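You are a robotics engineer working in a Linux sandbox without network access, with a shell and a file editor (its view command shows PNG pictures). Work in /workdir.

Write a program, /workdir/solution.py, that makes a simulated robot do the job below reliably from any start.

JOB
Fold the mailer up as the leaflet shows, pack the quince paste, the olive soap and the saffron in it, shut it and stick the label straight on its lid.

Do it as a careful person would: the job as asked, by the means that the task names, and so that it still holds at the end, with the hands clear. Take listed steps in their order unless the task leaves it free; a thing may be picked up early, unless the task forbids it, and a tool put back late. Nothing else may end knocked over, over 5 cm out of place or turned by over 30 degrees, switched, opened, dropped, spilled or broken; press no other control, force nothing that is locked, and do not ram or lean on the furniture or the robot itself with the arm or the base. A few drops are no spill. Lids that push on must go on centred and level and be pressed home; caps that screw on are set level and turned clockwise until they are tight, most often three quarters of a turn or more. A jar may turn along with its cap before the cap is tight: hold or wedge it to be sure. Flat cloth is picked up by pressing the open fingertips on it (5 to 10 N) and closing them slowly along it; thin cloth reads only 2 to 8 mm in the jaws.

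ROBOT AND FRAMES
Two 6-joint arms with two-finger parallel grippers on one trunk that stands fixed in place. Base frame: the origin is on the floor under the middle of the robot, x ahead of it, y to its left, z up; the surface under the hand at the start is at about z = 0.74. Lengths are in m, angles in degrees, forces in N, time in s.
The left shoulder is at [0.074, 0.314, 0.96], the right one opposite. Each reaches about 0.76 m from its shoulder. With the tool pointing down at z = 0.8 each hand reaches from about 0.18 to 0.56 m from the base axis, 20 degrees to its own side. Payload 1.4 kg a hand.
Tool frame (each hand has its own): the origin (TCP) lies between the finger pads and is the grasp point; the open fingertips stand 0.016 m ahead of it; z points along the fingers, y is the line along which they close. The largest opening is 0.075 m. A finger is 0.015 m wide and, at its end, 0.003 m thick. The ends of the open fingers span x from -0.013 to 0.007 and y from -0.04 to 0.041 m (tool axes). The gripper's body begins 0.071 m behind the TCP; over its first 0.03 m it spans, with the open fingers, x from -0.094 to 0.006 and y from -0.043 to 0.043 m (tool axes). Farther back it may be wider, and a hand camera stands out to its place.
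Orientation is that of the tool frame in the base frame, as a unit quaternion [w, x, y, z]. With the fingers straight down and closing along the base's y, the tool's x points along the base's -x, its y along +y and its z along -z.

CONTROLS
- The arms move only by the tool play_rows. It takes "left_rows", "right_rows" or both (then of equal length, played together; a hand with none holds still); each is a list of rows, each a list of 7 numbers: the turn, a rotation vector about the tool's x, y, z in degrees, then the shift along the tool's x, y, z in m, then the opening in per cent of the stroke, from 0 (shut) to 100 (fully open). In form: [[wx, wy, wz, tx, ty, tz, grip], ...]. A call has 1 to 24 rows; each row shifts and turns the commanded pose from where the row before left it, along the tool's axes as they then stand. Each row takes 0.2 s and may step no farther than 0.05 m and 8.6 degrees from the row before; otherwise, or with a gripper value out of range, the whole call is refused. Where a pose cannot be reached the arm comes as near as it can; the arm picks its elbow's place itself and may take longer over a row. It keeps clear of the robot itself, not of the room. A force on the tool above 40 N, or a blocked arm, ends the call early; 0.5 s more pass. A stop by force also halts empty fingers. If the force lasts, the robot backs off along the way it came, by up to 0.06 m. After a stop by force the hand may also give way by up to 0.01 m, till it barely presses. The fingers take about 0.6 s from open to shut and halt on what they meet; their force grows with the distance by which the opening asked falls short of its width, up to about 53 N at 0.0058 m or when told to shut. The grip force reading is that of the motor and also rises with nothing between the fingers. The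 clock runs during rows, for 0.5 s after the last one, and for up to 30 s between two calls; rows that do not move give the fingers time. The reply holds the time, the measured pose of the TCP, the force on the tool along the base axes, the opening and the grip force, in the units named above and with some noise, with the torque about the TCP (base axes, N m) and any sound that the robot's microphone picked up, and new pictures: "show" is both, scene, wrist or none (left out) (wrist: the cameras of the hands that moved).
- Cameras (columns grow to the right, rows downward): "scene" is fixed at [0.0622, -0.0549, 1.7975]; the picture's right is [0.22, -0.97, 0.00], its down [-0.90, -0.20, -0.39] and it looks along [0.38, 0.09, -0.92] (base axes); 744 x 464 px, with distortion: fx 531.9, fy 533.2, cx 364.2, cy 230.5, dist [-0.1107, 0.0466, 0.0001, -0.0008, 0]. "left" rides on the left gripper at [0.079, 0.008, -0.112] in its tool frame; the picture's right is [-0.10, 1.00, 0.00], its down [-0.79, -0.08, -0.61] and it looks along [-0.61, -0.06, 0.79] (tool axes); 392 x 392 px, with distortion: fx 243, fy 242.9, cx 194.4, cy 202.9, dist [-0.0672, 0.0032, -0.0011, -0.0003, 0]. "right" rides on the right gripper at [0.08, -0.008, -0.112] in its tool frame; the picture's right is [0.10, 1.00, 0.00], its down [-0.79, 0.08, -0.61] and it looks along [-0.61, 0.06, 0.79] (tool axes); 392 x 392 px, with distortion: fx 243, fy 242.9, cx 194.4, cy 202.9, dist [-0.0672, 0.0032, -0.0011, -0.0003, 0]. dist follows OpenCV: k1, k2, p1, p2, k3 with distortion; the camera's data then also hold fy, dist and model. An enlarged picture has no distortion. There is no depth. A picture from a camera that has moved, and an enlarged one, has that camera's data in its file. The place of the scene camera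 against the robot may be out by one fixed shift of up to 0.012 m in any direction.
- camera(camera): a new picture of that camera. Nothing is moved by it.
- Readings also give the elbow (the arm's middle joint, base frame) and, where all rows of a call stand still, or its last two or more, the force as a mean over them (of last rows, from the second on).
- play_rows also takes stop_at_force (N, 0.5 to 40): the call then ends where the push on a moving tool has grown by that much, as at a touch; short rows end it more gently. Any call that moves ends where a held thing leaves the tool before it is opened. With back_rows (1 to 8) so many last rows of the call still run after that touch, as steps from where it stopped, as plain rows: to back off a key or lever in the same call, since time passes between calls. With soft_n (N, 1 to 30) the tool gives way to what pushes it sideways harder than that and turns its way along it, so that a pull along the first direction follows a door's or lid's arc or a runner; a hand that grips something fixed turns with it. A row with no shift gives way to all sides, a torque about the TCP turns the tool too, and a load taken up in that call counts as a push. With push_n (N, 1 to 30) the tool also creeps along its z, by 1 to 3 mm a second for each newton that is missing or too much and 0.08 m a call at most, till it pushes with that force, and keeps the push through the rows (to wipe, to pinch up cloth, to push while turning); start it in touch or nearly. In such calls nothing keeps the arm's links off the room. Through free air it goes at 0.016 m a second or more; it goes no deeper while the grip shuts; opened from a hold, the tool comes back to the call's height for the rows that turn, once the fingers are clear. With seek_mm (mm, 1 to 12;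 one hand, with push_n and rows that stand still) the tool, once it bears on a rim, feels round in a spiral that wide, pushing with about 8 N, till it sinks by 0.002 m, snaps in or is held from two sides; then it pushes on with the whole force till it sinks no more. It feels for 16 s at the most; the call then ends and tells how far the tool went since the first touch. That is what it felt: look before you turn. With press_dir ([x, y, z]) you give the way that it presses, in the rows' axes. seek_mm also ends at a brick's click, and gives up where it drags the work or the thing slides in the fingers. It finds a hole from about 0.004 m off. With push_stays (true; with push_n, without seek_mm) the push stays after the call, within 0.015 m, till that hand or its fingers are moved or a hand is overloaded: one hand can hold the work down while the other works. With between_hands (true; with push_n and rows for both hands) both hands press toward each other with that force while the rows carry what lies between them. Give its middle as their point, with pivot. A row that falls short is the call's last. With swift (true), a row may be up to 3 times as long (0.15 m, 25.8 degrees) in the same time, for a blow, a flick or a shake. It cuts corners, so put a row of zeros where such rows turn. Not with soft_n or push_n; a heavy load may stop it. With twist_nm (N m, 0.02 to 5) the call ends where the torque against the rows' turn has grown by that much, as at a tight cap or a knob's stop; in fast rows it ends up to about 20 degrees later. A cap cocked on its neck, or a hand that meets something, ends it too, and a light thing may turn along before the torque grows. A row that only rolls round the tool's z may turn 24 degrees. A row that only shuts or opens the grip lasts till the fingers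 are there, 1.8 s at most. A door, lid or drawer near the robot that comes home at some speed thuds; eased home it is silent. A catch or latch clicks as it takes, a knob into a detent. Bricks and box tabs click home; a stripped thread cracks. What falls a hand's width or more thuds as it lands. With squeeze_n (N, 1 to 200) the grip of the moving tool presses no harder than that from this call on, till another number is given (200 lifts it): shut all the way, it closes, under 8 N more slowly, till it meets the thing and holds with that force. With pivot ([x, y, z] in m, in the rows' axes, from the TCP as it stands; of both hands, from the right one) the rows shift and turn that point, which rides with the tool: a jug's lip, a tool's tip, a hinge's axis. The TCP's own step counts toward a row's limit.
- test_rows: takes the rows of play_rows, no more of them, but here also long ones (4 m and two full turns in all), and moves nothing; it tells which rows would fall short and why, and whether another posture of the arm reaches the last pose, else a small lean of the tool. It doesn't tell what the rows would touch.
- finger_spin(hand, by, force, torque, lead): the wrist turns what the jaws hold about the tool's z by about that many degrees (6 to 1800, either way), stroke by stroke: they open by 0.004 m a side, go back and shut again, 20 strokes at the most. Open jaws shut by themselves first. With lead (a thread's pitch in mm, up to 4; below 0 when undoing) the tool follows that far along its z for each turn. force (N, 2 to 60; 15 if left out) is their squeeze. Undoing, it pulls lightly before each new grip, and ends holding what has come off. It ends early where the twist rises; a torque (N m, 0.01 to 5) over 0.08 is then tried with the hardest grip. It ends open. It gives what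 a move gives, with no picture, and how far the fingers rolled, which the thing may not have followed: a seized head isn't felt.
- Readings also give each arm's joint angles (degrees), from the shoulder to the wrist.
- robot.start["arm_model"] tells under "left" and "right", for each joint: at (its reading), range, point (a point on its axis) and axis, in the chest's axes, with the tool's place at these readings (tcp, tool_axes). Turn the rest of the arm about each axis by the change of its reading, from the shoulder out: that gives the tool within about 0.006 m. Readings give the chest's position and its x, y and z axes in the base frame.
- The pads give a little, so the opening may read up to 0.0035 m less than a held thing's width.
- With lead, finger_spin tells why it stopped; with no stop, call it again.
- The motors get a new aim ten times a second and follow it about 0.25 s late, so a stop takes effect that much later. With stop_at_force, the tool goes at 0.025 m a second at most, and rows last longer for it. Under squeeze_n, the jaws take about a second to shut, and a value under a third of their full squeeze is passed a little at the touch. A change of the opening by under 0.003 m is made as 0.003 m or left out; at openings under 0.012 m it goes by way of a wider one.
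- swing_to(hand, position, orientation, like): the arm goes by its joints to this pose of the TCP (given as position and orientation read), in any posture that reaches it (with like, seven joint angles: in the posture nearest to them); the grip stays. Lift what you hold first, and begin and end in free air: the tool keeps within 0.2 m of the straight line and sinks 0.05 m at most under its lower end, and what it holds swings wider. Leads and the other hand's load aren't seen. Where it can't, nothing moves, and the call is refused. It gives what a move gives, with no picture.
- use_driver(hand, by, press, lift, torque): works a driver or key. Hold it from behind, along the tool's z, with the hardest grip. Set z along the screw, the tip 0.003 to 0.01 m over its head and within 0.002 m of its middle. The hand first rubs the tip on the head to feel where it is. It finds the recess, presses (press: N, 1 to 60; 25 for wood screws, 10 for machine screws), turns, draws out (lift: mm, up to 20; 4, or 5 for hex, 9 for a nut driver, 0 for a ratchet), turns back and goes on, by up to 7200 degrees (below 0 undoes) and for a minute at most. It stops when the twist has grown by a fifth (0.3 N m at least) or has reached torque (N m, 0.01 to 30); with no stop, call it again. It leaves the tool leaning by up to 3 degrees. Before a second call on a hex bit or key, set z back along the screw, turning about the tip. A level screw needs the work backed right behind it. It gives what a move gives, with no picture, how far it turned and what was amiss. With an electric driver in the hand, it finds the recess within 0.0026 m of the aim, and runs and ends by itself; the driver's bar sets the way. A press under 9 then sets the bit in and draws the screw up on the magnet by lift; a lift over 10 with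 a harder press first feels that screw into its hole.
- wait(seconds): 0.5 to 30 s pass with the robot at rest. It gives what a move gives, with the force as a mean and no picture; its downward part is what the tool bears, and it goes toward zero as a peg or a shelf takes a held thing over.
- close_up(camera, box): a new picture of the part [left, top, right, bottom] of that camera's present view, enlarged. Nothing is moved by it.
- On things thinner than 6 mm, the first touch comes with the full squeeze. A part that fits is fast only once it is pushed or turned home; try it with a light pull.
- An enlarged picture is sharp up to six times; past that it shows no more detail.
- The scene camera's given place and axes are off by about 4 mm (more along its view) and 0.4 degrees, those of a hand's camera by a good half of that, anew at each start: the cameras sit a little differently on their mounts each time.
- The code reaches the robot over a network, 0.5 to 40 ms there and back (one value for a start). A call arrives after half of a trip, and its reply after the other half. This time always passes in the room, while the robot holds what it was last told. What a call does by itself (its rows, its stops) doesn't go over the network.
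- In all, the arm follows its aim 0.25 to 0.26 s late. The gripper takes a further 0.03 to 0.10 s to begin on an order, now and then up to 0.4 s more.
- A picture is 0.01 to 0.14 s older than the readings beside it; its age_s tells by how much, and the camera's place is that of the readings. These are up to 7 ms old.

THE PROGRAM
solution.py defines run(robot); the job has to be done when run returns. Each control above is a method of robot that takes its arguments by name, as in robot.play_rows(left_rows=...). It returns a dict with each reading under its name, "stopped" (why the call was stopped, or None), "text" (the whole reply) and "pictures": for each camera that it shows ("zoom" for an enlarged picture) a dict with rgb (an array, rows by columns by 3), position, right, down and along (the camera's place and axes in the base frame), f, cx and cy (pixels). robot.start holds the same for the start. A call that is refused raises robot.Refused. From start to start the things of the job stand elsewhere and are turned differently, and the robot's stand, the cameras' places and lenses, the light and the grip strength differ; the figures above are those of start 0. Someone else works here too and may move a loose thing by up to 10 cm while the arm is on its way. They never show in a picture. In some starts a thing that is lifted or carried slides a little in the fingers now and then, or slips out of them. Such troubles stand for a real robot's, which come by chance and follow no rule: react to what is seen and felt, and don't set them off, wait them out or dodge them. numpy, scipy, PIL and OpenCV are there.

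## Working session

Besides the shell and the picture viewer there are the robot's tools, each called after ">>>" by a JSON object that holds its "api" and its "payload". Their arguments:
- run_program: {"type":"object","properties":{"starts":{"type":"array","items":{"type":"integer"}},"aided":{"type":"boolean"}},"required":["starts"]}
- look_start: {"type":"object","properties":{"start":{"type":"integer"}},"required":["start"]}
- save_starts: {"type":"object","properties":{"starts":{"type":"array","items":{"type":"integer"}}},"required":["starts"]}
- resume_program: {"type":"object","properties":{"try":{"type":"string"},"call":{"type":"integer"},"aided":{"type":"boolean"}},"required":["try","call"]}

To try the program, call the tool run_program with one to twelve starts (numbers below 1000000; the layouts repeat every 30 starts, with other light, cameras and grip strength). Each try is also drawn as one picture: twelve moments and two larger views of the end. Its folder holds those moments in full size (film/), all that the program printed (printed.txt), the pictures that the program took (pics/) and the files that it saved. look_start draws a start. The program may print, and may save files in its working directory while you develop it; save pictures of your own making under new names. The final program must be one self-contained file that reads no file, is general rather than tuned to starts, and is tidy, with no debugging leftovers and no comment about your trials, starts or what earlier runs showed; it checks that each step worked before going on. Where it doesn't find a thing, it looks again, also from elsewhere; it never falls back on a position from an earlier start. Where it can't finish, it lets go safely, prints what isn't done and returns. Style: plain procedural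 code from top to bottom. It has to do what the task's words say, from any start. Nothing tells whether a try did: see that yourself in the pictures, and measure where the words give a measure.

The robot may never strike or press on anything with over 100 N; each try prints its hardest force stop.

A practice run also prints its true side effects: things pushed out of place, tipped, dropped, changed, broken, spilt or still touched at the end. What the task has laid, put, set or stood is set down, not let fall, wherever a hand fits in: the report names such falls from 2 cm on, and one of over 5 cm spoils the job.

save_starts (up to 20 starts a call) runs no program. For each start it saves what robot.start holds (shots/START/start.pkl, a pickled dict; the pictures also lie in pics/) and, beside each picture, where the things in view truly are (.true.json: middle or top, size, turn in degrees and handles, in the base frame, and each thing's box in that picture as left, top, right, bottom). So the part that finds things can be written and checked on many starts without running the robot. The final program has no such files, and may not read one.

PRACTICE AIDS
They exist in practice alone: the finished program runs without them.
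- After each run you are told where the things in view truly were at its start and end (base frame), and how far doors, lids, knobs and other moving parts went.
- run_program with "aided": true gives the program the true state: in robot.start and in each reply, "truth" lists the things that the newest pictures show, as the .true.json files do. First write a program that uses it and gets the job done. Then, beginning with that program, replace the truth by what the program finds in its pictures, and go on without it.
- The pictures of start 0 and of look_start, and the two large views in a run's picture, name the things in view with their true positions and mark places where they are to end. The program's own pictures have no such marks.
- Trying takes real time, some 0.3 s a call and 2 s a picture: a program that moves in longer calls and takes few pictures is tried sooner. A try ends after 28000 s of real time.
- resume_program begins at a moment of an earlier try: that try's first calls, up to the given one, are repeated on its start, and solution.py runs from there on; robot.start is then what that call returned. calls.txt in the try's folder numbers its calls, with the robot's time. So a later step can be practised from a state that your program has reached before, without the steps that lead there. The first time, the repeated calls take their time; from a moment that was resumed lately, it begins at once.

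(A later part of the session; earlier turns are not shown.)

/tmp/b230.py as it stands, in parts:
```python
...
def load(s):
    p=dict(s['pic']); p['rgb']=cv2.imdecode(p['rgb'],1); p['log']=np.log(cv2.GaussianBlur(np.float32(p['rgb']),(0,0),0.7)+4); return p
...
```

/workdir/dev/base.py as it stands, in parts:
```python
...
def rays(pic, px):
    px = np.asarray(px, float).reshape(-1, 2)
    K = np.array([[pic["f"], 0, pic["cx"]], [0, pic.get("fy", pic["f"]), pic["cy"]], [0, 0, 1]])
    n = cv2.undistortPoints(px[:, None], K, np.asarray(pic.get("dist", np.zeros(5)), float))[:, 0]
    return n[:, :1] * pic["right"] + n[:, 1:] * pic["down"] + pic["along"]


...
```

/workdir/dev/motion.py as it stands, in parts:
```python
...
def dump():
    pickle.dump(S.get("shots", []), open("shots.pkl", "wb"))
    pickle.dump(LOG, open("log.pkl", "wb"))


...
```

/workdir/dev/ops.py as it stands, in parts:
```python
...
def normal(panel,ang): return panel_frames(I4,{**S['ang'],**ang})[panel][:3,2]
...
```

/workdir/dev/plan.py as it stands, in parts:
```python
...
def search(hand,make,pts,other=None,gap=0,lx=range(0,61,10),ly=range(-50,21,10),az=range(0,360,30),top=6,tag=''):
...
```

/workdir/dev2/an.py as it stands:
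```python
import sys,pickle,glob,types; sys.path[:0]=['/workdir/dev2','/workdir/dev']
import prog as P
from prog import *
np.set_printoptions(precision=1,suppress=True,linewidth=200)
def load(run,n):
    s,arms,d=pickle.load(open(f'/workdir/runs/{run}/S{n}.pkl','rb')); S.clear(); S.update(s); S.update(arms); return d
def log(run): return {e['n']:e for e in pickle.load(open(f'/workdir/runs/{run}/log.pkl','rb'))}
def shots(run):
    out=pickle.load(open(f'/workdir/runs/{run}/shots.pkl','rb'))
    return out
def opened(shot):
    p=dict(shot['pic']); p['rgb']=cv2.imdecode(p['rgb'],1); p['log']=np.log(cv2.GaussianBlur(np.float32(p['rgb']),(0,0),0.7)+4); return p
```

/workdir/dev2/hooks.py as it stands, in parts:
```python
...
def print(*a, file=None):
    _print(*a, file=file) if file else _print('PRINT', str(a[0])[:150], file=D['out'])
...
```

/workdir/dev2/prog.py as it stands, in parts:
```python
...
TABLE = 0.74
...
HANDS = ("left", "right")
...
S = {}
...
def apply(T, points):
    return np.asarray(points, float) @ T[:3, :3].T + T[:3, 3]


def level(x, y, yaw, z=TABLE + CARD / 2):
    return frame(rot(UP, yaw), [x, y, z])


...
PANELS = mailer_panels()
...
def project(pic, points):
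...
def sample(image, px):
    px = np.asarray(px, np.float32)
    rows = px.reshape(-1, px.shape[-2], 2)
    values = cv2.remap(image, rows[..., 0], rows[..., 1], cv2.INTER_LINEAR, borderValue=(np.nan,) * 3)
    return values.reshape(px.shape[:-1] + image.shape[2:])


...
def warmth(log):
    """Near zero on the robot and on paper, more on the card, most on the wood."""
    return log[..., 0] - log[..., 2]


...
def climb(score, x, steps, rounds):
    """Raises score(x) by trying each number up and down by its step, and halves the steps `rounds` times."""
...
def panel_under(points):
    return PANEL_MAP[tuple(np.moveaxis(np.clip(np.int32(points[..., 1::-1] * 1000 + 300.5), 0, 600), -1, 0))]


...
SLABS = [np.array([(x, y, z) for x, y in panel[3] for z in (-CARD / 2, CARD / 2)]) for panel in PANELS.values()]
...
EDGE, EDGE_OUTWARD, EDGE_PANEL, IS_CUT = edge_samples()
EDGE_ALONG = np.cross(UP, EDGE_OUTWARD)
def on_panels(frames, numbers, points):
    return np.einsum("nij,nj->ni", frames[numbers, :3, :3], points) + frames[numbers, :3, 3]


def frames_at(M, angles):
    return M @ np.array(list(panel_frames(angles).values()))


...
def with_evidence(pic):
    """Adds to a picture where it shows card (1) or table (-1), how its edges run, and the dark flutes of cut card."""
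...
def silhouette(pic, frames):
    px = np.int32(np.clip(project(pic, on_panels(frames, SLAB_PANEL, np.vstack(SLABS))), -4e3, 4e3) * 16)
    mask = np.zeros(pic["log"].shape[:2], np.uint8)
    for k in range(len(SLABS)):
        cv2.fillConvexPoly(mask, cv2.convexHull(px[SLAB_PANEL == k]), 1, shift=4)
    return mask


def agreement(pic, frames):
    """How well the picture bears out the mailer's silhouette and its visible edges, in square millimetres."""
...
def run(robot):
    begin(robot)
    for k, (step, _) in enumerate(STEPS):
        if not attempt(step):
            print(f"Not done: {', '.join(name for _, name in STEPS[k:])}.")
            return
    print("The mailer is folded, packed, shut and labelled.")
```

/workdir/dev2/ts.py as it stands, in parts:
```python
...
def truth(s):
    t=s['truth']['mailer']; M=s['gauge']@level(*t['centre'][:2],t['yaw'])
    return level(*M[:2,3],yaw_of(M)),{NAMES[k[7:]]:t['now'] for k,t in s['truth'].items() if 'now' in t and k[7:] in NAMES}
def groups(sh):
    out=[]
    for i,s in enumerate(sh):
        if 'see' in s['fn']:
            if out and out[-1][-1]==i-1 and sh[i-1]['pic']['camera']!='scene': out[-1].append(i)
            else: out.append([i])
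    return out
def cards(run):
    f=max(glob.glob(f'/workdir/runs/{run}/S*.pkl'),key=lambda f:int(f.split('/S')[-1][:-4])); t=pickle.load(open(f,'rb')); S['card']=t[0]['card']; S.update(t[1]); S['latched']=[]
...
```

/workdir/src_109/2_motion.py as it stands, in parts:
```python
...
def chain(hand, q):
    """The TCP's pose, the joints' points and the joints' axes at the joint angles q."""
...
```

View /tmp/x.png

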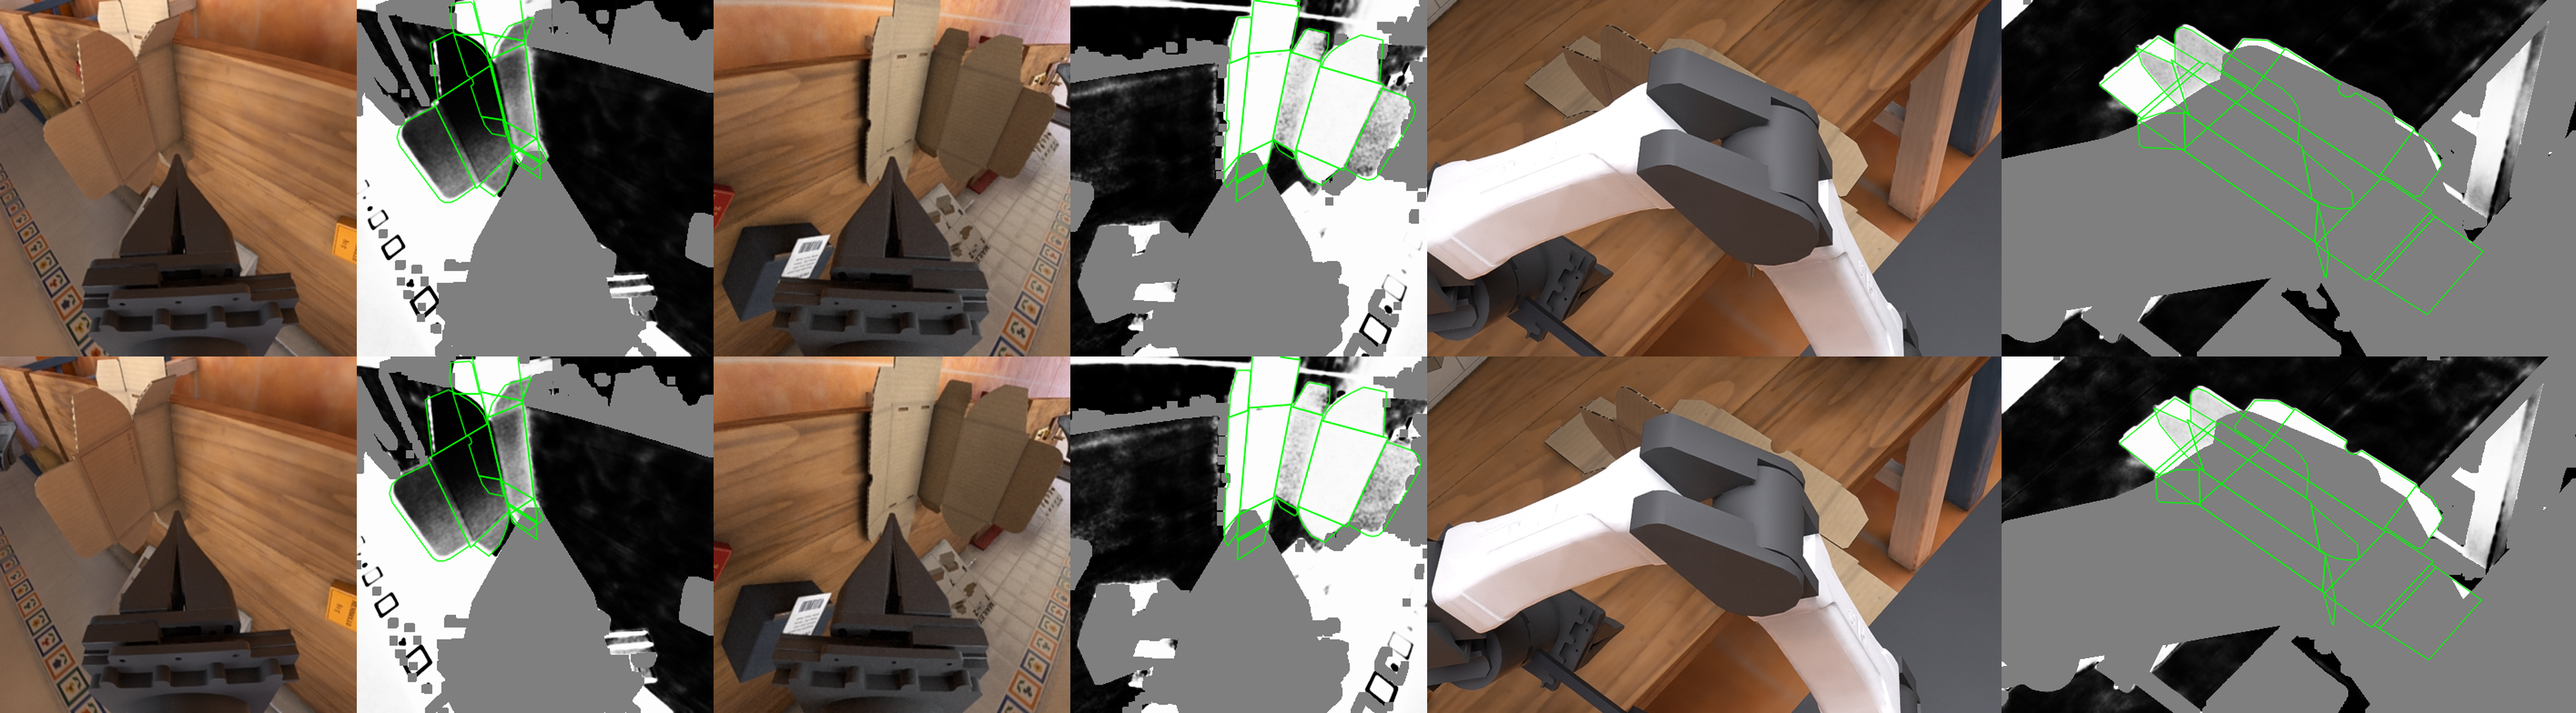

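```bash
cd /workdir; ls -d runs/*/ | sed 's/runs.//; s/_.*//' | uniq -c | tail -n 30 | tr '\n' ';'; echo; cat > /tmp/mis.py <<'EOF'
import re,glob,sys,collections
tot=collections.Counter(); bad=collections.defaultdict(list)
for f in sorted(sum((glob.glob(f'/workdir/runs/{a}_start*/log.txt') for a in sys.argv[1:]),[])):
    for l in open(f):
        if 'see @' in l:
            for k,a,b in re.findall(r'\*(\w+?)(-?\d+)/(-?\d+)',l):
                key=(k,'out' if int(b)<50 and 'E' in k else '')
                tot[key]+=1
                if abs(int(a)-int(b))>14: bad[key].append(f"{f.split('/')[-2].replace('_start',':')}@{re.search(r'@(\d+)',l)[1]} {a}/{b}")
for k in sorted(tot): print(k,tot[k],len(bad[k]),'; '.join(bad[k])[:400])
EOF
python3 /tmp/mis.py 102 105 113 114 115; df -h /workdir | tail -n 1; nproc
```

```text
      1 084;      8 085;      8 086;      1 087;      1 088;      1 089;      1 090;      1 091;      1 092;      1 093;      6 094;      6 095;      8 096;     12 097;     12 098;      1 101;     12 102;     12 103;      1 104;     12 105;      1 106;      1 107;      1 108;     12 109;      1 110;      1 111;      1 112;     12 113;     12 114;     12 115;
('LBE', '') 57 0 
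('LBE', 'out') 122 3 115:230@435 -18/-38; 115:230@457 -15/-38; 115:230@509 -10/-42
('LFE', '') 57 0 
('LFE', 'out') 60 0 
('LW', '') 69 11 102:38@1110 69/100; 102:45@975 81/100; 102:45@1020 77/100; 105:65@1040 78/99; 113:217@959 84/100; 113:217@985 85/103; 115:230@1146 68/100; 115:230@1172 65/103; 115:230@1196 135/103; 115:96@1233 70/99; 115:96@1291 74/99
('RBE', '') 61 0 
('RBE', 'out') 121 17 102:30@230 -59/-35; 102:32@304 -58/-39; 105:64@248 -46/-29; 105:79@381 -60/-40; 113:212@330 -61/-39; 113:214@234 -57/-39; 113:218@333 -60/-41; 113:219@328 -46/-31; 113:220@185 -51/-36; 114:224@396 -68/-38; 114:231@335 -58/-41; 115:230@435 114/-38; 115:230@457 118/-38; 115:230@487 -58/-42; 115:230@509 116/-42; 115:230@539 -60/-42; 115:236@287 -60/-40
('RFE', '') 61 1 113:217@451 64/79
('RFE', 'out') 61 8 102:30@290 -4/-34; 105:28@345 -8/-25; 113:220@247 -11/-34; 114:224@456 -5/-26; 115:230@601 -8/-26; 115:234@612 -0/-32; 115:234@680 -1/-33; 115:234@712 88/-33
('RI', '') 2 1 105:67@566 71/0
('RO', '') 2 0 
('RT', '') 2 1 105:67@566 -67/0
('RW', '') 66 3 105:96@916 -34/100; 115:234@1297 36/100; 115:234@1323 36/103
('ba', '') 65 4 115:230@435 64/92; 115:230@457 59/92; 115:230@487 61/95; 115:230@509 52/95
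('fr', '') 134 0 
('li', '') 134 4 115:230@457 5/-12; 115:230@487 4/-14; 115:230@509 13/-14; 115:230@539 -39/-13
('tu', '') 145 2 113:217@319 30/13; 115:230@539 111/20
/dev/vda        252G   41G   41G  50% /
2
```

```bash
cd /workdir; cat > /tmp/collect.py <<'EOF'
import sys,multiprocessing; sys.path[:0]=['/workdir/dev2','/workdir/dev']
from ts import *
def arms_of(s): return [np.vstack([chain(h,s['q'][h])[1][:5]+S[h]['errors'][6:9],s['tip'][h][:3,3]]) for h in HANDS]
def work(run):
    cv2.setNumThreads(1); sh=shots(run); cards(run); out=[]; last=None
    for g in groups(sh):
        s=sh[g[0]]
        if last is not None and g[0]==last+1 and s['ask']==sh[last]['ask'] and s['n']-sh[last]['n']<4: last=g[-1]; continue
        last=g[-1]; e=sh[g[-1]]; Mt,at_=truth(e)
        pics=[]
        for i in g:
            p=dict(sh[i]['pic'])
            if p['camera']=='scene' and 'arms' not in p: p['arms']=arms_of(sh[i])
            p['tip']=sh[i]['tip'].get(p['camera']); p['gap']=sh[i]['gap'].get(p['camera'])
            pics.append(p)
        out.append(dict(run=run,n=e['n'],M0=s['M'],angles={**s['angles'],**s['ask']},ask=s['ask'],Mt=Mt,at=at_,pics=pics,card=dict(S['card']),held=s['held'] and s['held'][0]))
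    pickle.dump(out,open(f'/workdir/cases/{run}.pkl','wb')); return len(out)
if __name__=='__main__':
    runs=[r.split('/')[-2] for a in sys.argv[1:] for r in sorted(glob.glob(f'/workdir/runs/{a}_start*/shots.pkl'))]
    print(sum(multiprocessing.Pool(2).map(work,runs,1)))
EOF
mkdir -p cases; time python3 /tmp/collect.py 102 105 113 114 115; du -sh cases; grep -n "def finger_points" -A12 src/*.py; grep -n "def standby" -A12 src/2_motion.py; grep -n "def parked" -A8 src/2_motion.py;  grep -n "def stand_by" -A8 src/2_motion.py
```

```text
1442
1.1G	cases
src/2_motion.py:18:def finger_points(gap):
src/2_motion.py-19-    return [(x, s * (gap / 2 + thick), -d) for s in (1, -1) for d, edge, thick in FINGER_SECTIONS
src/2_motion.py-20-            for x in np.linspace(edge, 0.006, 4)]
src/2_motion.py-21-
src/2_motion.py-22-
src/2_motion.py-23-def read_pose(hand):
src/2_motion.py-24-    w, x, y, z = S["reply"][hand + "_orientation"]
src/2_motion.py-25-    return frame(Rotation.from_quat([x, y, z, w]).as_matrix(), S["reply"][hand + "_position"])
src/2_motion.py-26-
src/2_motion.py-27-
src/2_motion.py-28-def read_joints(hand):
src/2_motion.py-29-    return np.array(S["reply"][hand + "_joint angles"])[JOINTS]
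src/2_motion.py-30-
331:def standby(hand):
332-    """A pose beside the mailer from which the hand's camera sees it."""
333-    s = SIGN[hand]
334-    return frame(tool_axes([0.2 - 0.1 * s, 1.05 * s, -1], -X), S["M"][:3, 3] + [0.015 * s - 0.085, -0.235 * s, 0.17])
335-
336-
337-def stand_by():
338-    fly("left", standby("left"), standby("right"), gap=0.0, hold=1)
339-
340-
322:def parked(hand):
323-    s = SIGN[hand]
324-    return frame(tool_axes([0.1, -0.15 * s, -1], np.array([-1, s, 0])), [0.22, -0.48 * s, 0.97])
325-
326-
327-def park():
328-    fly("left", parked("left"), parked("right"), gap=STROKE, hold=1)
329-
330-
337:def stand_by():
338-    fly("left", standby("left"), standby("right"), gap=0.0, hold=1)
339-
340-
real	0m4.124s
user	0m2.048s
sys	0m2.623s
```

```bash
cd /workdir; cat > dev2/cs.py <<'EOF'
"""saved see-cases with truth"""
import sys,time,os,multiprocessing; sys.path[:0]=['/workdir/dev2','/workdir/dev']
from ts import *
cv2.setNumThreads(1)
def runs_of(*batches): return [f.split('/')[-1][:-4] for b in batches for f in sorted(glob.glob(f'/workdir/cases/{b}*.pkl'))]
def cases_of(run): return pickle.load(open(f'/workdir/cases/{run}.pkl','rb'))
def setup(c, truthful=True):
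    at_=c['at']; ask=c['ask']
    start={k:(ask[k] if k in ask and abs(ask[k]-at_.get(k,ask[k]))<25 else ask[k] if k in ask and k.endswith(('ear','wing')) else at_.get(k,v)+(4 if 'ear' in k or k in('lid','tuck') else 0)) for k,v in c['angles'].items()}
    S.update(M=c['M0'],angles=start,card=c['card'],latched=[h for h in HANDS if start.get(h+' inner',0)>90 and c['angles'].get(h+' top')==80],load=None)
    tips={p['camera']:p for p in c['pics']}
    P.pose=lambda h:tips[h]['tip']; P.opening=lambda h:tips[h]['gap']
    return [opened({'pic':p}) for p in c['pics']]
def id_map(pic,M,angles):
    F=frames_at(M,angles); h,w=pic['log'].shape[:2]; ids=np.full((h,w),-1,np.int8); depth=np.full((h,w),9.,np.float32)
    u,v=np.meshgrid(np.arange(w),np.arange(h)); rays=((u-pic['cx'])/pic['f'])[...,None]*pic['right']+((v-pic['cy'])/pic['f'])[...,None]*pic['down']+pic['along']
    nz=[]
    for k,pan in enumerate(PANELS.values()):
        m=np.zeros((h,w),np.uint8); cv2.fillPoly(m,[np.int32(np.clip(project(pic,apply(F[k],np.c_[pan[3],np.zeros(len(pan[3]))])),-4e3,4e3)*16)],1,shift=4)
        n=F[k][:3,2]; off=(F[k][:3,3]-pic['position'])@n; d=off/(rays@n+1e-9); sel=(m>0)&(d>0)&(d<depth); ids[sel]=k; depth[sel]=d[sel]; nz.append(-np.sign(off)*n[2])
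    t=(TABLE-pic['position'][2])/np.minimum(rays[...,2],-1e-3); hit=pic['position']+t[...,None]*rays
    return ids,np.array(nz),hit
EOF
cat > /tmp/px.py <<'EOF'
import sys; sys.path[:0]=['/workdir/dev2']
from cs import *
def work(run):
    rng=np.random.default_rng(0); out=[]
    for ci,c in enumerate(cases_of(run)):
        if ci%2 and not c['ask']: continue
        for pic in setup(c):
            log=pic['log']; scale=pic['f']/np.linalg.norm(S['M'][:3,3]-pic['position'])/1000
            warm,mask=warmth(log)-S['card'][pic['camera']],silhouette(pic,frames_at(S['M'],S['angles']))
            wood=(cv2.dilate(mask,np.ones((81,81)))>mask)&(warm>0.15)&(warm<0.65)
            rel=cv2.GaussianBlur(log,(0,0),0.7)-np.median(log[wood|~wood.any()],axis=0)
            known=with_evidence(pic)['card']!=0
            ids,nz,hit=id_map(pic,c['Mt'],c['at']); r=int(4*scale)+2; K=np.ones((2*r+1,)*2,np.uint8)
            f=np.float32(ids); pure=(cv2.erode(f,K)==cv2.dilate(f,K))&known
            near=cv2.dilate(np.uint8(ids>=0),np.ones((int(60*scale)|1,)*2))>0
            cam=('left','right','scene').index(pic['camera'])
            for sel,n in ((pure&(ids>=0),300),(pure&(ids<0)&near,300)):
                y,x=np.nonzero(sel)
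                if len(y):
                    w=len(y)/scale**2/min(n,len(y)); i=rng.permutation(len(y))[:n]; y,x=y[i],x[i]
                    out.append(np.c_[rel[y,x],warm[y,x],ids[y,x],np.where(ids[y,x]>=0,nz[ids[y,x]],np.nan),hit[y,x,:2],np.full(len(y),cam),np.full(len(y),w),np.full(len(y),int(run.split('start')[1])),np.full(len(y),c['n'])])
    return np.float32(np.vstack(out))
if __name__=='__main__':
    d=np.vstack(multiprocessing.Pool(2).map(work,runs_of(''),1)); np.save('/tmp/px.npy',d); print(d.shape)
EOF
time python3 /tmp/px.py
```

```text
multiprocessing.pool.RemoteTraceback: 
"""
Traceback (most recent call last):
  File "/tmp/px.py", line 22, in work
    return np.float32(np.vstack(out))
                      ~~~~~~~~~^^^^^
ValueError: need at least one array to concatenate
"""

The above exception was the direct cause of the following exception:

Traceback (most recent call last):
  File "/tmp/px.py", line 24, in <module>
    d=np.vstack(multiprocessing.Pool(2).map(work,runs_of(''),1)); np.save('/tmp/px.npy',d); print(d.shape)
                ~~~~~~~~~~~~~~~~~~~~~~~~~~~^^^^^^^^^^^^^^^^^^^^
ValueError: need at least one array to concatenate

real	1m22.511s
user	2m30.145s
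sys	0m9.797s
```

```bash
cd /workdir; find cases -size -2k -delete; ls cases | wc -l; time python3 /tmp/px.py; cat > /tmp/sc.py <<'EOF'
import numpy as np, cv2
d=np.load('/tmp/px.npy'); r,g,b,warm,ids,nz,hx,hy,cam,w,start,n=d.T
table=(ids<0)&(hx>0.22)&(hx<0.7)
groups={'table':table,'off table':(ids<0)&~table,'flat card':(ids>=0)&(nz>0.5),'upright':(ids>=0)&(nz<=0.5)&(nz>-0.05),'down':(ids>=0)&(nz<=-0.05)}
old=20*(g-r)+9*(b-g)-2.2*np.maximum(g,-0.4)-1.8
rows=[]
for cams in ((0,),(1,),(2,)):
  for (x,xr,y,yr) in (((g-r),(-0.2,0.35),(b-g),(-0.3,0.4)),(old,(-6,8),g,(-1.5,0.7))):
    row=[]
    for k,s in groups.items():
        s=s&np.isin(cam,cams); H=np.histogram2d(y[s],x[s],100,[yr,xr],weights=w[s])[0][::-1]
        im=cv2.applyColorMap(np.uint8(255*(H/H.max())**0.35),cv2.COLORMAP_INFERNO); im=cv2.resize(im,(300,300),interpolation=cv2.INTER_NEAREST)
        cx=int(300*(0-xr[0])/(xr[1]-xr[0])); cy=int(300*yr[1]/(yr[1]-yr[0])); cv2.line(im,(cx,0),(cx,300),(0,255,0)); cv2.line(im,(0,cy),(300,cy),(0,255,0))
        cv2.putText(im,f"{k} cam{cams[0]} neg {np.average(old[s]<0,weights=w[s]):.2f}",(4,14),0,0.45,(255,255,255)); row.append(im)
    rows.append(np.hstack(row))
cv2.imwrite('/tmp/x.png',np.vstack(rows))
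EOF
python3 /tmp/sc.py
```

```text
58
(1684500, 12)
real	1m27.405s
user	2m38.064s
sys	0m11.042s
```

View /tmp/x.png

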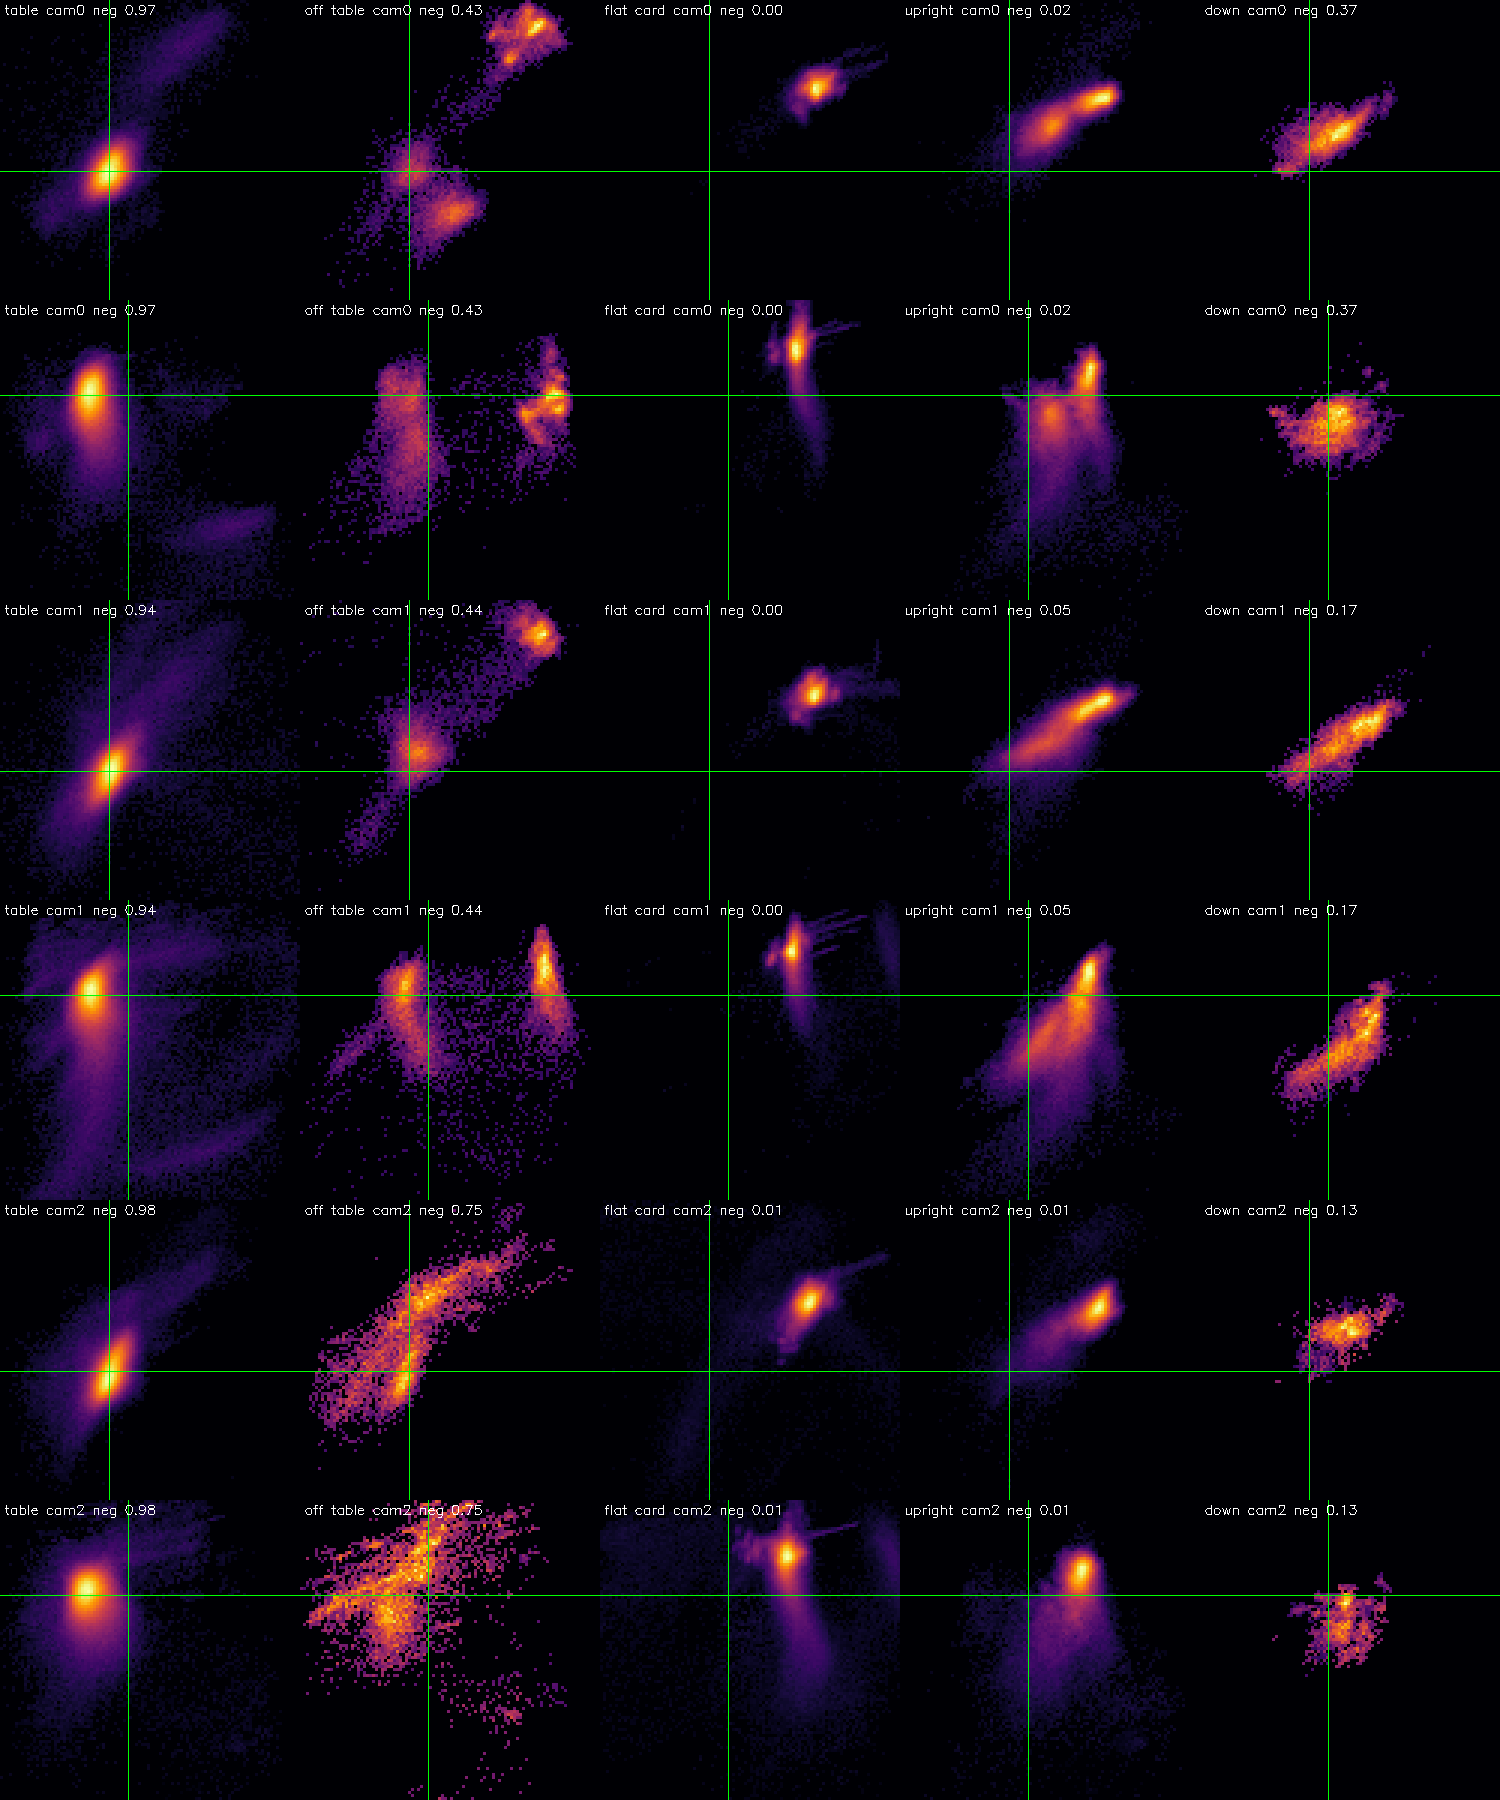

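```bash
cd /workdir; cat > /tmp/fitc.py <<'EOF'
import numpy as np, cv2
from scipy.optimize import minimize
np.set_printoptions(precision=2,suppress=True,linewidth=200)
d=np.load('/tmp/px.npy'); d=d[np.random.default_rng(0).permutation(len(d))[:500000]]; r,g,b,warm,ids,nz,hx,hy,cam,w,start,n=np.float64(d.T)
w=np.minimum(w,np.percentile(w,95))
table=(ids<0)&(hx>0.22)&(hx<0.7)
groups={'table':table,'off':(ids<0)&~table,'flat':(ids>=0)&(nz>0.5),'upright':(ids>=0)&(nz<=0.5)&(nz>-0.05),'down':(ids>=0)&(nz<=-0.05)}
share={'table':0.88,'off':0.12,'flat':0.3,'upright':0.55,'down':0.15}
W=np.zeros(len(w))
for k,s in groups.items(): W[s]=w[s]/w[s].sum()*share[k]; print(k,s.sum())
y=np.where(ids>=0,1.,-1.); u,v=g-r,b-g
def loss(f): return (W*-np.log(0.01+0.98/(1+np.exp(np.clip(-y*f,-40,40))))).sum()
def report(name,f): print(f"{name:12s} loss {loss(f):.3f}",' '.join(f"{k} {np.average(np.tanh(f[s]/2),weights=w[s]):+.2f}/{np.average(y[s]*f[s]<-1.5,weights=w[s]):.3f}" for k,s in groups.items()))
old=20*u+9*v-2.2*np.maximum(g,-0.4)-1.8; report('old',2*old)
def lin(name,F,x0=None):
    F=np.column_stack(F)
    def f(x):
        z=np.clip(y*(F@x),-40,40); p=1/(1+np.exp(-z)); q=0.01+0.98*p
        return -(W*np.log(q)).sum(), -(W*0.98*p*(1-p)/q*y)@F
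    x=minimize(f,np.zeros(F.shape[1]),jac=True,method='BFGS').x; report(name,F@x); print('   ',x); return x
one=np.ones(len(u))
lin('linear',[u,v,np.maximum(g,-0.4),one])
for lo in (-0.5,-0.7,-1.0):
    G=np.clip(g,lo,0.4); lin(f'quad{lo}',[u,v,G,one,u*u,v*v,G*G,u*v,u*G,v*G])
def mins(name,Fs,x0):
    Fs=[np.column_stack(F) for F in Fs]; cut=np.cumsum([F.shape[1] for F in Fs])[:-1]
    def f(x,raw=False):
        a=np.array([F@p for F,p in zip(Fs,np.split(x,cut))]); k=a.argmin(0); m=a.min(0)
        if raw: return m
        p=1/(1+np.exp(-np.clip(y*m,-40,40))); q=0.01+0.98*p; c=-(W*0.98*p*(1-p)/q*y)
        return -(W*np.log(q)).sum(), np.concatenate([(c*(k==i))@F for i,F in enumerate(Fs)])
    x=minimize(f,np.array(x0,float),jac=True,method='BFGS').x; report(name,f(x,True)); print('   ',np.split(x,cut)); return x
for lo in (-0.3,-0.4,-0.6):
    G=np.maximum(g,lo); mins(f'min2 {lo}',[[u,v,G,one],[u,v,g,one]],[40,18,-4,-3.6,20,-60,0,10])
G=np.maximum(g,-0.4)
mins('min3',[[u,v,G,one],[u,v,g,one],[u,v,g,one]],[40,18,-6,-3.6,20,-60,0,10,20,20,3,1])
mins('min4',[[u,v,G,one],[u,v,g,one],[u,v,g,one],[u,v,g,one]],[40,18,-6,-3.6,20,-60,0,10,20,20,3,1,-20,50,0,3])
# upper bound
rng=np.random.default_rng(0); Xs=np.c_[u*10,v*10,g*3]; H=24; th=rng.normal(size=H*5+1)*0.5
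def net(th,raw=False):
    A=th[:3*H].reshape(3,H); c=th[3*H:4*H]; o=th[4*H:5*H]; h=np.tanh(Xs@A+c); m=h@o+th[-1]
    if raw: return m
    p=1/(1+np.exp(-np.clip(y*m,-40,40))); q=0.01+0.98*p; e=-(W*0.98*p*(1-p)/q*y); dh=e[:,None]*o*(1-h*h)
    return -(W*np.log(q)).sum(), np.r_[(Xs.T@dh).ravel(),dh.sum(0),e@h,e.sum()]
th=minimize(net,th,jac=True,method='L-BFGS-B',options=dict(maxiter=150)).x; report('net',net(th,True))
EOF
time python3 /tmp/fitc.py
```

```text
table 236581
off 13429
flat 119318
upright 124055
down 6617
old          loss 0.548 table -0.85/0.022 off +0.05/0.435 flat +0.98/0.005 upright +0.86/0.009 down +0.34/0.106
linear       loss 0.479 table -0.90/0.026 off +0.01/0.452 flat +0.96/0.008 upright +0.95/0.005 down +0.62/0.076
    [ 61.11  31.43 -15.1   -6.41]
quad-0.5     loss 0.192 table -0.93/0.014 off -0.86/0.031 flat +0.96/0.009 upright +0.95/0.008 down +0.67/0.063
    [ 104.36  112.32  -31.75  -10.32    2.   -539.97  -23.43 -115.58  122.55   71.63]
quad-0.7     loss 0.189 table -0.93/0.013 off -0.86/0.030 flat +0.96/0.009 upright +0.95/0.008 down +0.68/0.060
    [  97.03  121.47  -31.18  -10.5    44.95 -578.8   -22.73 -106.97  101.1    79.43]
quad-1.0     loss 0.187 table -0.93/0.012 off -0.86/0.031 flat +0.96/0.009 upright +0.95/0.008 down +0.68/0.062
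    [  96.48  122.73  -29.81  -10.53   41.15 -570.29  -19.64 -118.04   86.26   80.81]
min2 -0.3    loss 0.214 table -0.92/0.014 off -0.83/0.034 flat +0.95/0.011 upright +0.94/0.009 down +0.66/0.077
    [array([ 61.25,  41.34, -17.26,  -6.71]), array([  76.6 , -156.67,    4.76,   21.6 ])]
min2 -0.4    loss 0.210 table -0.92/0.014 off -0.83/0.038 flat +0.95/0.010 upright +0.95/0.008 down +0.66/0.073
    [array([ 57.45,  46.24, -15.27,  -6.9 ]), array([  79.91, -151.14,    3.72,   19.89])]
min2 -0.6    loss 0.210 table -0.92/0.016 off -0.83/0.037 flat +0.96/0.009 upright +0.95/0.007 down +0.66/0.068
    [array([ 53.2 ,  53.91, -13.41,  -7.1 ]), array([  84.03, -148.9 ,    2.88,   18.71])]
min3         loss 0.194 table -0.92/0.013 off -0.87/0.032 flat +0.96/0.009 upright +0.95/0.007 down +0.67/0.070
    [array([ 86.86,  11.43, -18.62,  -5.85]), array([  56.54, -146.39,    7.66,   22.91]), array([ 43.  ,  74.58, -11.46,  -6.48])]
min4         loss 0.195 table -0.92/0.013 off -0.86/0.032 flat +0.96/0.009 upright +0.95/0.007 down +0.67/0.069
    [array([ 97.92,   8.22, -21.21,  -6.19]), array([  50.26, -124.76,    6.6 ,   19.42]), array([ 22.54,  20.14, -17.11,  45.24]), array([38.67, 65.15, -9.68, -5.67])]
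net          loss 0.152 table -0.93/0.008 off -0.88/0.022 flat +0.97/0.006 upright +0.96/0.006 down +0.71/0.036
real	0m48.083s
user	1m24.978s
sys	0m8.750s
```

```bash
cd /workdir; cat > /tmp/prof.py <<'EOF'
import sys; sys.path[:0]=['/workdir/dev2']
from cs import *
def variants(pic):
    log=pic['log']; warm,mask=warmth(log)-S['card'][pic['camera']],silhouette(pic,frames_at(S['M'],S['angles']))
    wood=(cv2.dilate(mask,np.ones((81,81)))>mask)&(warm>0.15)&(warm<0.65)
    r,g,b=cv2.split(cv2.GaussianBlur(log,(0,0),0.7)-np.median(log[wood|~wood.any()],axis=0)); u,v=g-r,b-g
    known=pic['card']!=0; a=57*u+46*v-15.3*np.maximum(g,-0.4)-6.9; c=80*u-151*v+3.7*g+19.9
    G=np.clip(g,-0.7,0.4); q=97*u+121.5*v-31.2*G-10.5+45*u*u-579*v*v-22.7*G*G-107*u*v+101*u*G+79.4*v*G
    out=[pic['card'],np.tanh(np.minimum(a,c)/2),np.tanh(np.minimum(a,c)/4),np.tanh(a/4)*np.clip(c/4+0.5,0,1),np.tanh(np.minimum(a,np.maximum(c,-1.5))/4),np.tanh(q/4),np.tanh(np.minimum(a+1,c+2)/5)]
    return np.float32(np.dstack(out)*known[...,None])
def parts(pic,frames):
    mask, points = silhouette(pic, frames), on_panels(frames, EDGE_PANEL, EDGE)
    local = (np.vstack([points, pic["position"]]) - frames[:, None, :3, 3]) @ frames[:, :3, :3]
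    near, eye = local[:, :-1], local[:, -1:]
    part = np.clip(near[..., 2:] / (near[..., 2:] - eye[..., 2:] + 1e-9), 0, 1)
    crossed = panel_under(near + part * (eye - near)) == np.arange(len(SLABS))[:, None]
    shown = ~(crossed & (part[..., 0] > 0.006)).any(0)
    rays = (eye[EDGE_PANEL, 0] - EDGE)[shown]
    facing = np.maximum((rays * EDGE_OUTWARD[shown]).sum(1) / np.linalg.norm(rays, axis=1), 0) * IS_CUT[shown]
    px = project(pic, points[shown])
    u, v = (project(pic, on_panels(frames, EDGE_PANEL, EDGE + 0.001 * EDGE_ALONG)[shown]) - px).T / pic["scale"]
    square, skew, flutes = np.nan_to_num(sample(pic["marks"], px)).T
    lined_up = (square * (v * v - u * u) - skew * 2 * u * v) / (np.hypot(u, v) + 1e-6)
    n=cv2.countNonZero(mask)/pic["scale"]**2
    return np.r_[np.array(cv2.mean(pic['v'][0],mask))*n,np.array(cv2.mean(pic['v'][1],mask))[:3]*n,20*lined_up.sum(),100*flutes@facing]
def work(run):
    out=[]
    for c in cases_of(run):
        ask={k:v for k,v in c['ask'].items() if k in c['at'] and not (k in('front','tuck') and c['at'][k]<40 and len(c['ask'])==1)}
        if not ask: continue
        pics=[with_evidence(p) for p in setup(c)]; at_={k:c['at'].get(k,v) for k,v in S['angles'].items()}
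        for p in pics: v=variants(p); p['v']=(np.ascontiguousarray(v[...,:4]),np.ascontiguousarray(v[...,4:])); p['card']=np.ascontiguousarray(v[...,2])
        st=lambda x:c['Mt']@level(*x[:2]/1000,x[2],0)
        M=st(climb(lambda x:sum(agreement(p,frames_at(st(x),at_)) for p in pics),np.zeros(3),(2,2,0.7),2)[0])
        for k in ask:
            angles=np.arange(-60 if k.endswith(('ear','lid')) else -9,112,3)
            out.append(dict(run=run,n=c['n'],k=k,true=at_[k],usual=S['angles'][k],angles=angles,cams=''.join(p['camera'][0] for p in pics),
                 parts=np.array([[parts(p,frames_at(M,{**at_,k:a})) for p in pics] for a in angles])))
    return out
if __name__=='__main__':
    d=sum(multiprocessing.Pool(2).map(work,runs_of(''),1),[]); pickle.dump(d,open('/tmp/prof.pkl','wb')); print(len(d))
EOF
time python3 /tmp/prof.py; cat > /tmp/pe.py <<'EOF'
import pickle,numpy as np,collections,sys
d=pickle.load(open('/tmp/prof.pkl','rb'))
def short(k): return ''.join(w[0] for w in k.split()).upper() if ' ' in k else k[:2]
def ev(v,we=1,wf=1,ws=1,prior=2,show=False):
    bad=collections.Counter(); ms=[]
    for e in d:
        p=e['parts']; wc=np.array([ws if c=='s' else 1 for c in e['cams']]); s=(p[...,v]+we*p[...,7]+wf*p[...,8])@wc-prior*np.abs(e['angles']-e['usual'])
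        near=np.abs(e['angles']-e['true'])<13; m=s[near].max()-s[~near].max(); ms.append(m)
        if m<0:
            bad[short(e['k'])+('o' if 'ear' in e['k'] and e['true']<40 else '')]+=1
        if show and m<show: print('   ',e['run'],e['n'],short(e['k']),e['cams'],'true',round(e['true']),'usual',round(e['usual']),'best other',e['angles'][~near][s[~near].argmax()],int(m))
    return f"v{v} we{we} wf{wf} ws{ws}: bad {sum(bad.values())} <60:{(np.array(ms)<60).sum()} {dict(bad)}"
if __name__=='__main__':
    for v in range(7):
        for we,wf in ((1,1),(2,1),(2,2),(1,2)): print(ev(v,we,wf))
EOF
python3 /tmp/pe.py
```

```text
1078
v0 we1 wf1 ws1: bad 49 <60:84 {'RBEo': 14, 'RFEo': 9, 'RW': 4, 'LW': 8, 'tu': 2, 'RFE': 1, 'ba': 5, 'li': 5, 'LBEo': 1}
v0 we2 wf1 ws1: bad 63 <60:86 {'RBEo': 14, 'RFEo': 8, 'RW': 13, 'LW': 12, 'tu': 2, 'RFE': 1, 'LBEo': 2, 'ba': 5, 'li': 5, 'LBE': 1}
v0 we2 wf2 ws1: bad 58 <60:79 {'RBEo': 14, 'RFEo': 8, 'RW': 9, 'LW': 11, 'tu': 2, 'RFE': 1, 'LBEo': 2, 'ba': 5, 'li': 5, 'LBE': 1}
v0 we1 wf2 ws1: bad 44 <60:76 {'RBEo': 14, 'RFEo': 8, 'LW': 7, 'RFE': 1, 'ba': 5, 'li': 5, 'tu': 1, 'LBEo': 1, 'RW': 2}
v1 we1 wf1 ws1: bad 46 <60:79 {'RBEo': 9, 'RFEo': 6, 'RW': 4, 'LW': 8, 'tu': 7, 'RFE': 1, 'ba': 5, 'li': 5, 'LBEo': 1}
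v1 we2 wf1 ws1: bad 55 <60:83 {'RFEo': 3, 'RBEo': 7, 'RW': 13, 'LW': 12, 'tu': 8, 'RFE': 1, 'ba': 4, 'li': 5, 'LBEo': 1, 'LBE': 1}
v1 we2 wf2 ws1: bad 49 <60:75 {'RFEo': 3, 'RBEo': 7, 'RW': 9, 'LW': 11, 'tu': 7, 'RFE': 1, 'ba': 4, 'li': 5, 'LBEo': 1, 'LBE': 1}
v1 we1 wf2 ws1: bad 41 <60:73 {'RBEo': 9, 'RFEo': 6, 'LW': 7, 'tu': 5, 'RFE': 1, 'ba': 5, 'li': 5, 'LBEo': 1, 'RW': 2}
v2 we1 wf1 ws1: bad 45 <60:79 {'RBEo': 9, 'RFEo': 4, 'RW': 5, 'LW': 8, 'tu': 8, 'RFE': 1, 'ba': 4, 'li': 5, 'LBEo': 1}
v2 we2 wf1 ws1: bad 57 <60:86 {'RFEo': 3, 'RBEo': 7, 'RW': 14, 'LW': 12, 'tu': 8, 'RFE': 1, 'LBEo': 3, 'ba': 3, 'li': 5, 'LBE': 1}
v2 we2 wf2 ws1: bad 51 <60:78 {'RFEo': 3, 'RBEo': 7, 'RW': 10, 'LW': 11, 'tu': 7, 'RFE': 1, 'LBEo': 3, 'ba': 3, 'li': 5, 'LBE': 1}
v2 we1 wf2 ws1: bad 37 <60:71 {'RBEo': 9, 'RFEo': 3, 'LW': 7, 'tu': 5, 'RFE': 1, 'ba': 4, 'li': 5, 'LBEo': 1, 'RW': 2}
v3 we1 wf1 ws1: bad 40 <60:74 {'RBEo': 9, 'RFEo': 4, 'RW': 5, 'LW': 8, 'tu': 2, 'RFE': 1, 'ba': 5, 'li': 5, 'LBEo': 1}
v3 we2 wf1 ws1: bad 53 <60:80 {'RFEo': 3, 'RBEo': 7, 'RW': 14, 'LW': 12, 'tu': 3, 'RFE': 1, 'LBEo': 3, 'ba': 4, 'li': 5, 'LBE': 1}
v3 we2 wf2 ws1: bad 48 <60:74 {'RFEo': 3, 'RBEo': 7, 'RW': 10, 'LW': 11, 'tu': 3, 'RFE': 1, 'LBEo': 3, 'ba': 4, 'li': 5, 'LBE': 1}
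v3 we1 wf2 ws1: bad 34 <60:67 {'RBEo': 9, 'RFEo': 3, 'LW': 7, 'RFE': 1, 'ba': 5, 'li': 5, 'tu': 1, 'LBEo': 1, 'RW': 2}
v4 we1 wf1 ws1: bad 41 <60:77 {'RBEo': 9, 'RFEo': 4, 'RW': 5, 'LW': 8, 'tu': 3, 'RFE': 1, 'ba': 5, 'li': 5, 'LBEo': 1}
v4 we2 wf1 ws1: bad 54 <60:82 {'RFEo': 3, 'RBEo': 7, 'RW': 14, 'LW': 12, 'tu': 4, 'RFE': 1, 'LBEo': 3, 'ba': 4, 'li': 5, 'LBE': 1}
v4 we2 wf2 ws1: bad 48 <60:75 {'RFEo': 3, 'RBEo': 7, 'RW': 10, 'LW': 11, 'tu': 3, 'RFE': 1, 'LBEo': 3, 'ba': 4, 'li': 5, 'LBE': 1}
v4 we1 wf2 ws1: bad 35 <60:69 {'RBEo': 9, 'RFEo': 3, 'LW': 7, 'RFE': 1, 'ba': 5, 'li': 5, 'tu': 2, 'LBEo': 1, 'RW': 2}
v5 we1 wf1 ws1: bad 41 <60:81 {'RFEo': 4, 'RBEo': 9, 'RW': 4, 'LW': 8, 'tu': 5, 'RFE': 1, 'ba': 4, 'li': 5, 'LBEo': 1}
v5 we2 wf1 ws1: bad 54 <60:81 {'RFEo': 3, 'RBEo': 9, 'RW': 13, 'LW': 12, 'tu': 7, 'RFE': 1, 'ba': 3, 'li': 4, 'LBEo': 1, 'LBE': 1}
v5 we2 wf2 ws1: bad 48 <60:71 {'RFEo': 3, 'RBEo': 9, 'RW': 9, 'LW': 11, 'tu': 6, 'RFE': 1, 'ba': 3, 'li': 4, 'LBEo': 1, 'LBE': 1}
v5 we1 wf2 ws1: bad 36 <60:75 {'RFEo': 4, 'RBEo': 9, 'LW': 7, 'tu': 3, 'RFE': 1, 'ba': 4, 'li': 5, 'LBEo': 1, 'RW': 2}
v6 we1 wf1 ws1: bad 36 <60:75 {'RFEo': 2, 'RBEo': 7, 'RW': 6, 'LW': 8, 'tu': 5, 'RFE': 1, 'ba': 3, 'li': 3, 'LBEo': 1}
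v6 we2 wf1 ws1: bad 50 <60:75 {'RFEo': 2, 'RBEo': 4, 'RW': 14, 'LW': 12, 'LBEo': 6, 'tu': 5, 'RFE': 1, 'ba': 2, 'li': 3, 'LBE': 1}
v6 we2 wf2 ws1: bad 42 <60:68 {'RFEo': 2, 'RBEo': 4, 'RW': 10, 'LW': 11, 'tu': 5, 'LBEo': 4, 'RFE': 1, 'li': 3, 'ba': 1, 'LBE': 1}
v6 we1 wf2 ws1: bad 30 <60:66 {'RFEo': 2, 'RBEo': 6, 'LW': 7, 'tu': 2, 'RFE': 1, 'ba': 3, 'li': 3, 'LBEo': 2, 'RW': 4}
real	2m56.567s
user	5m41.001s
sys	0m1.968s
```

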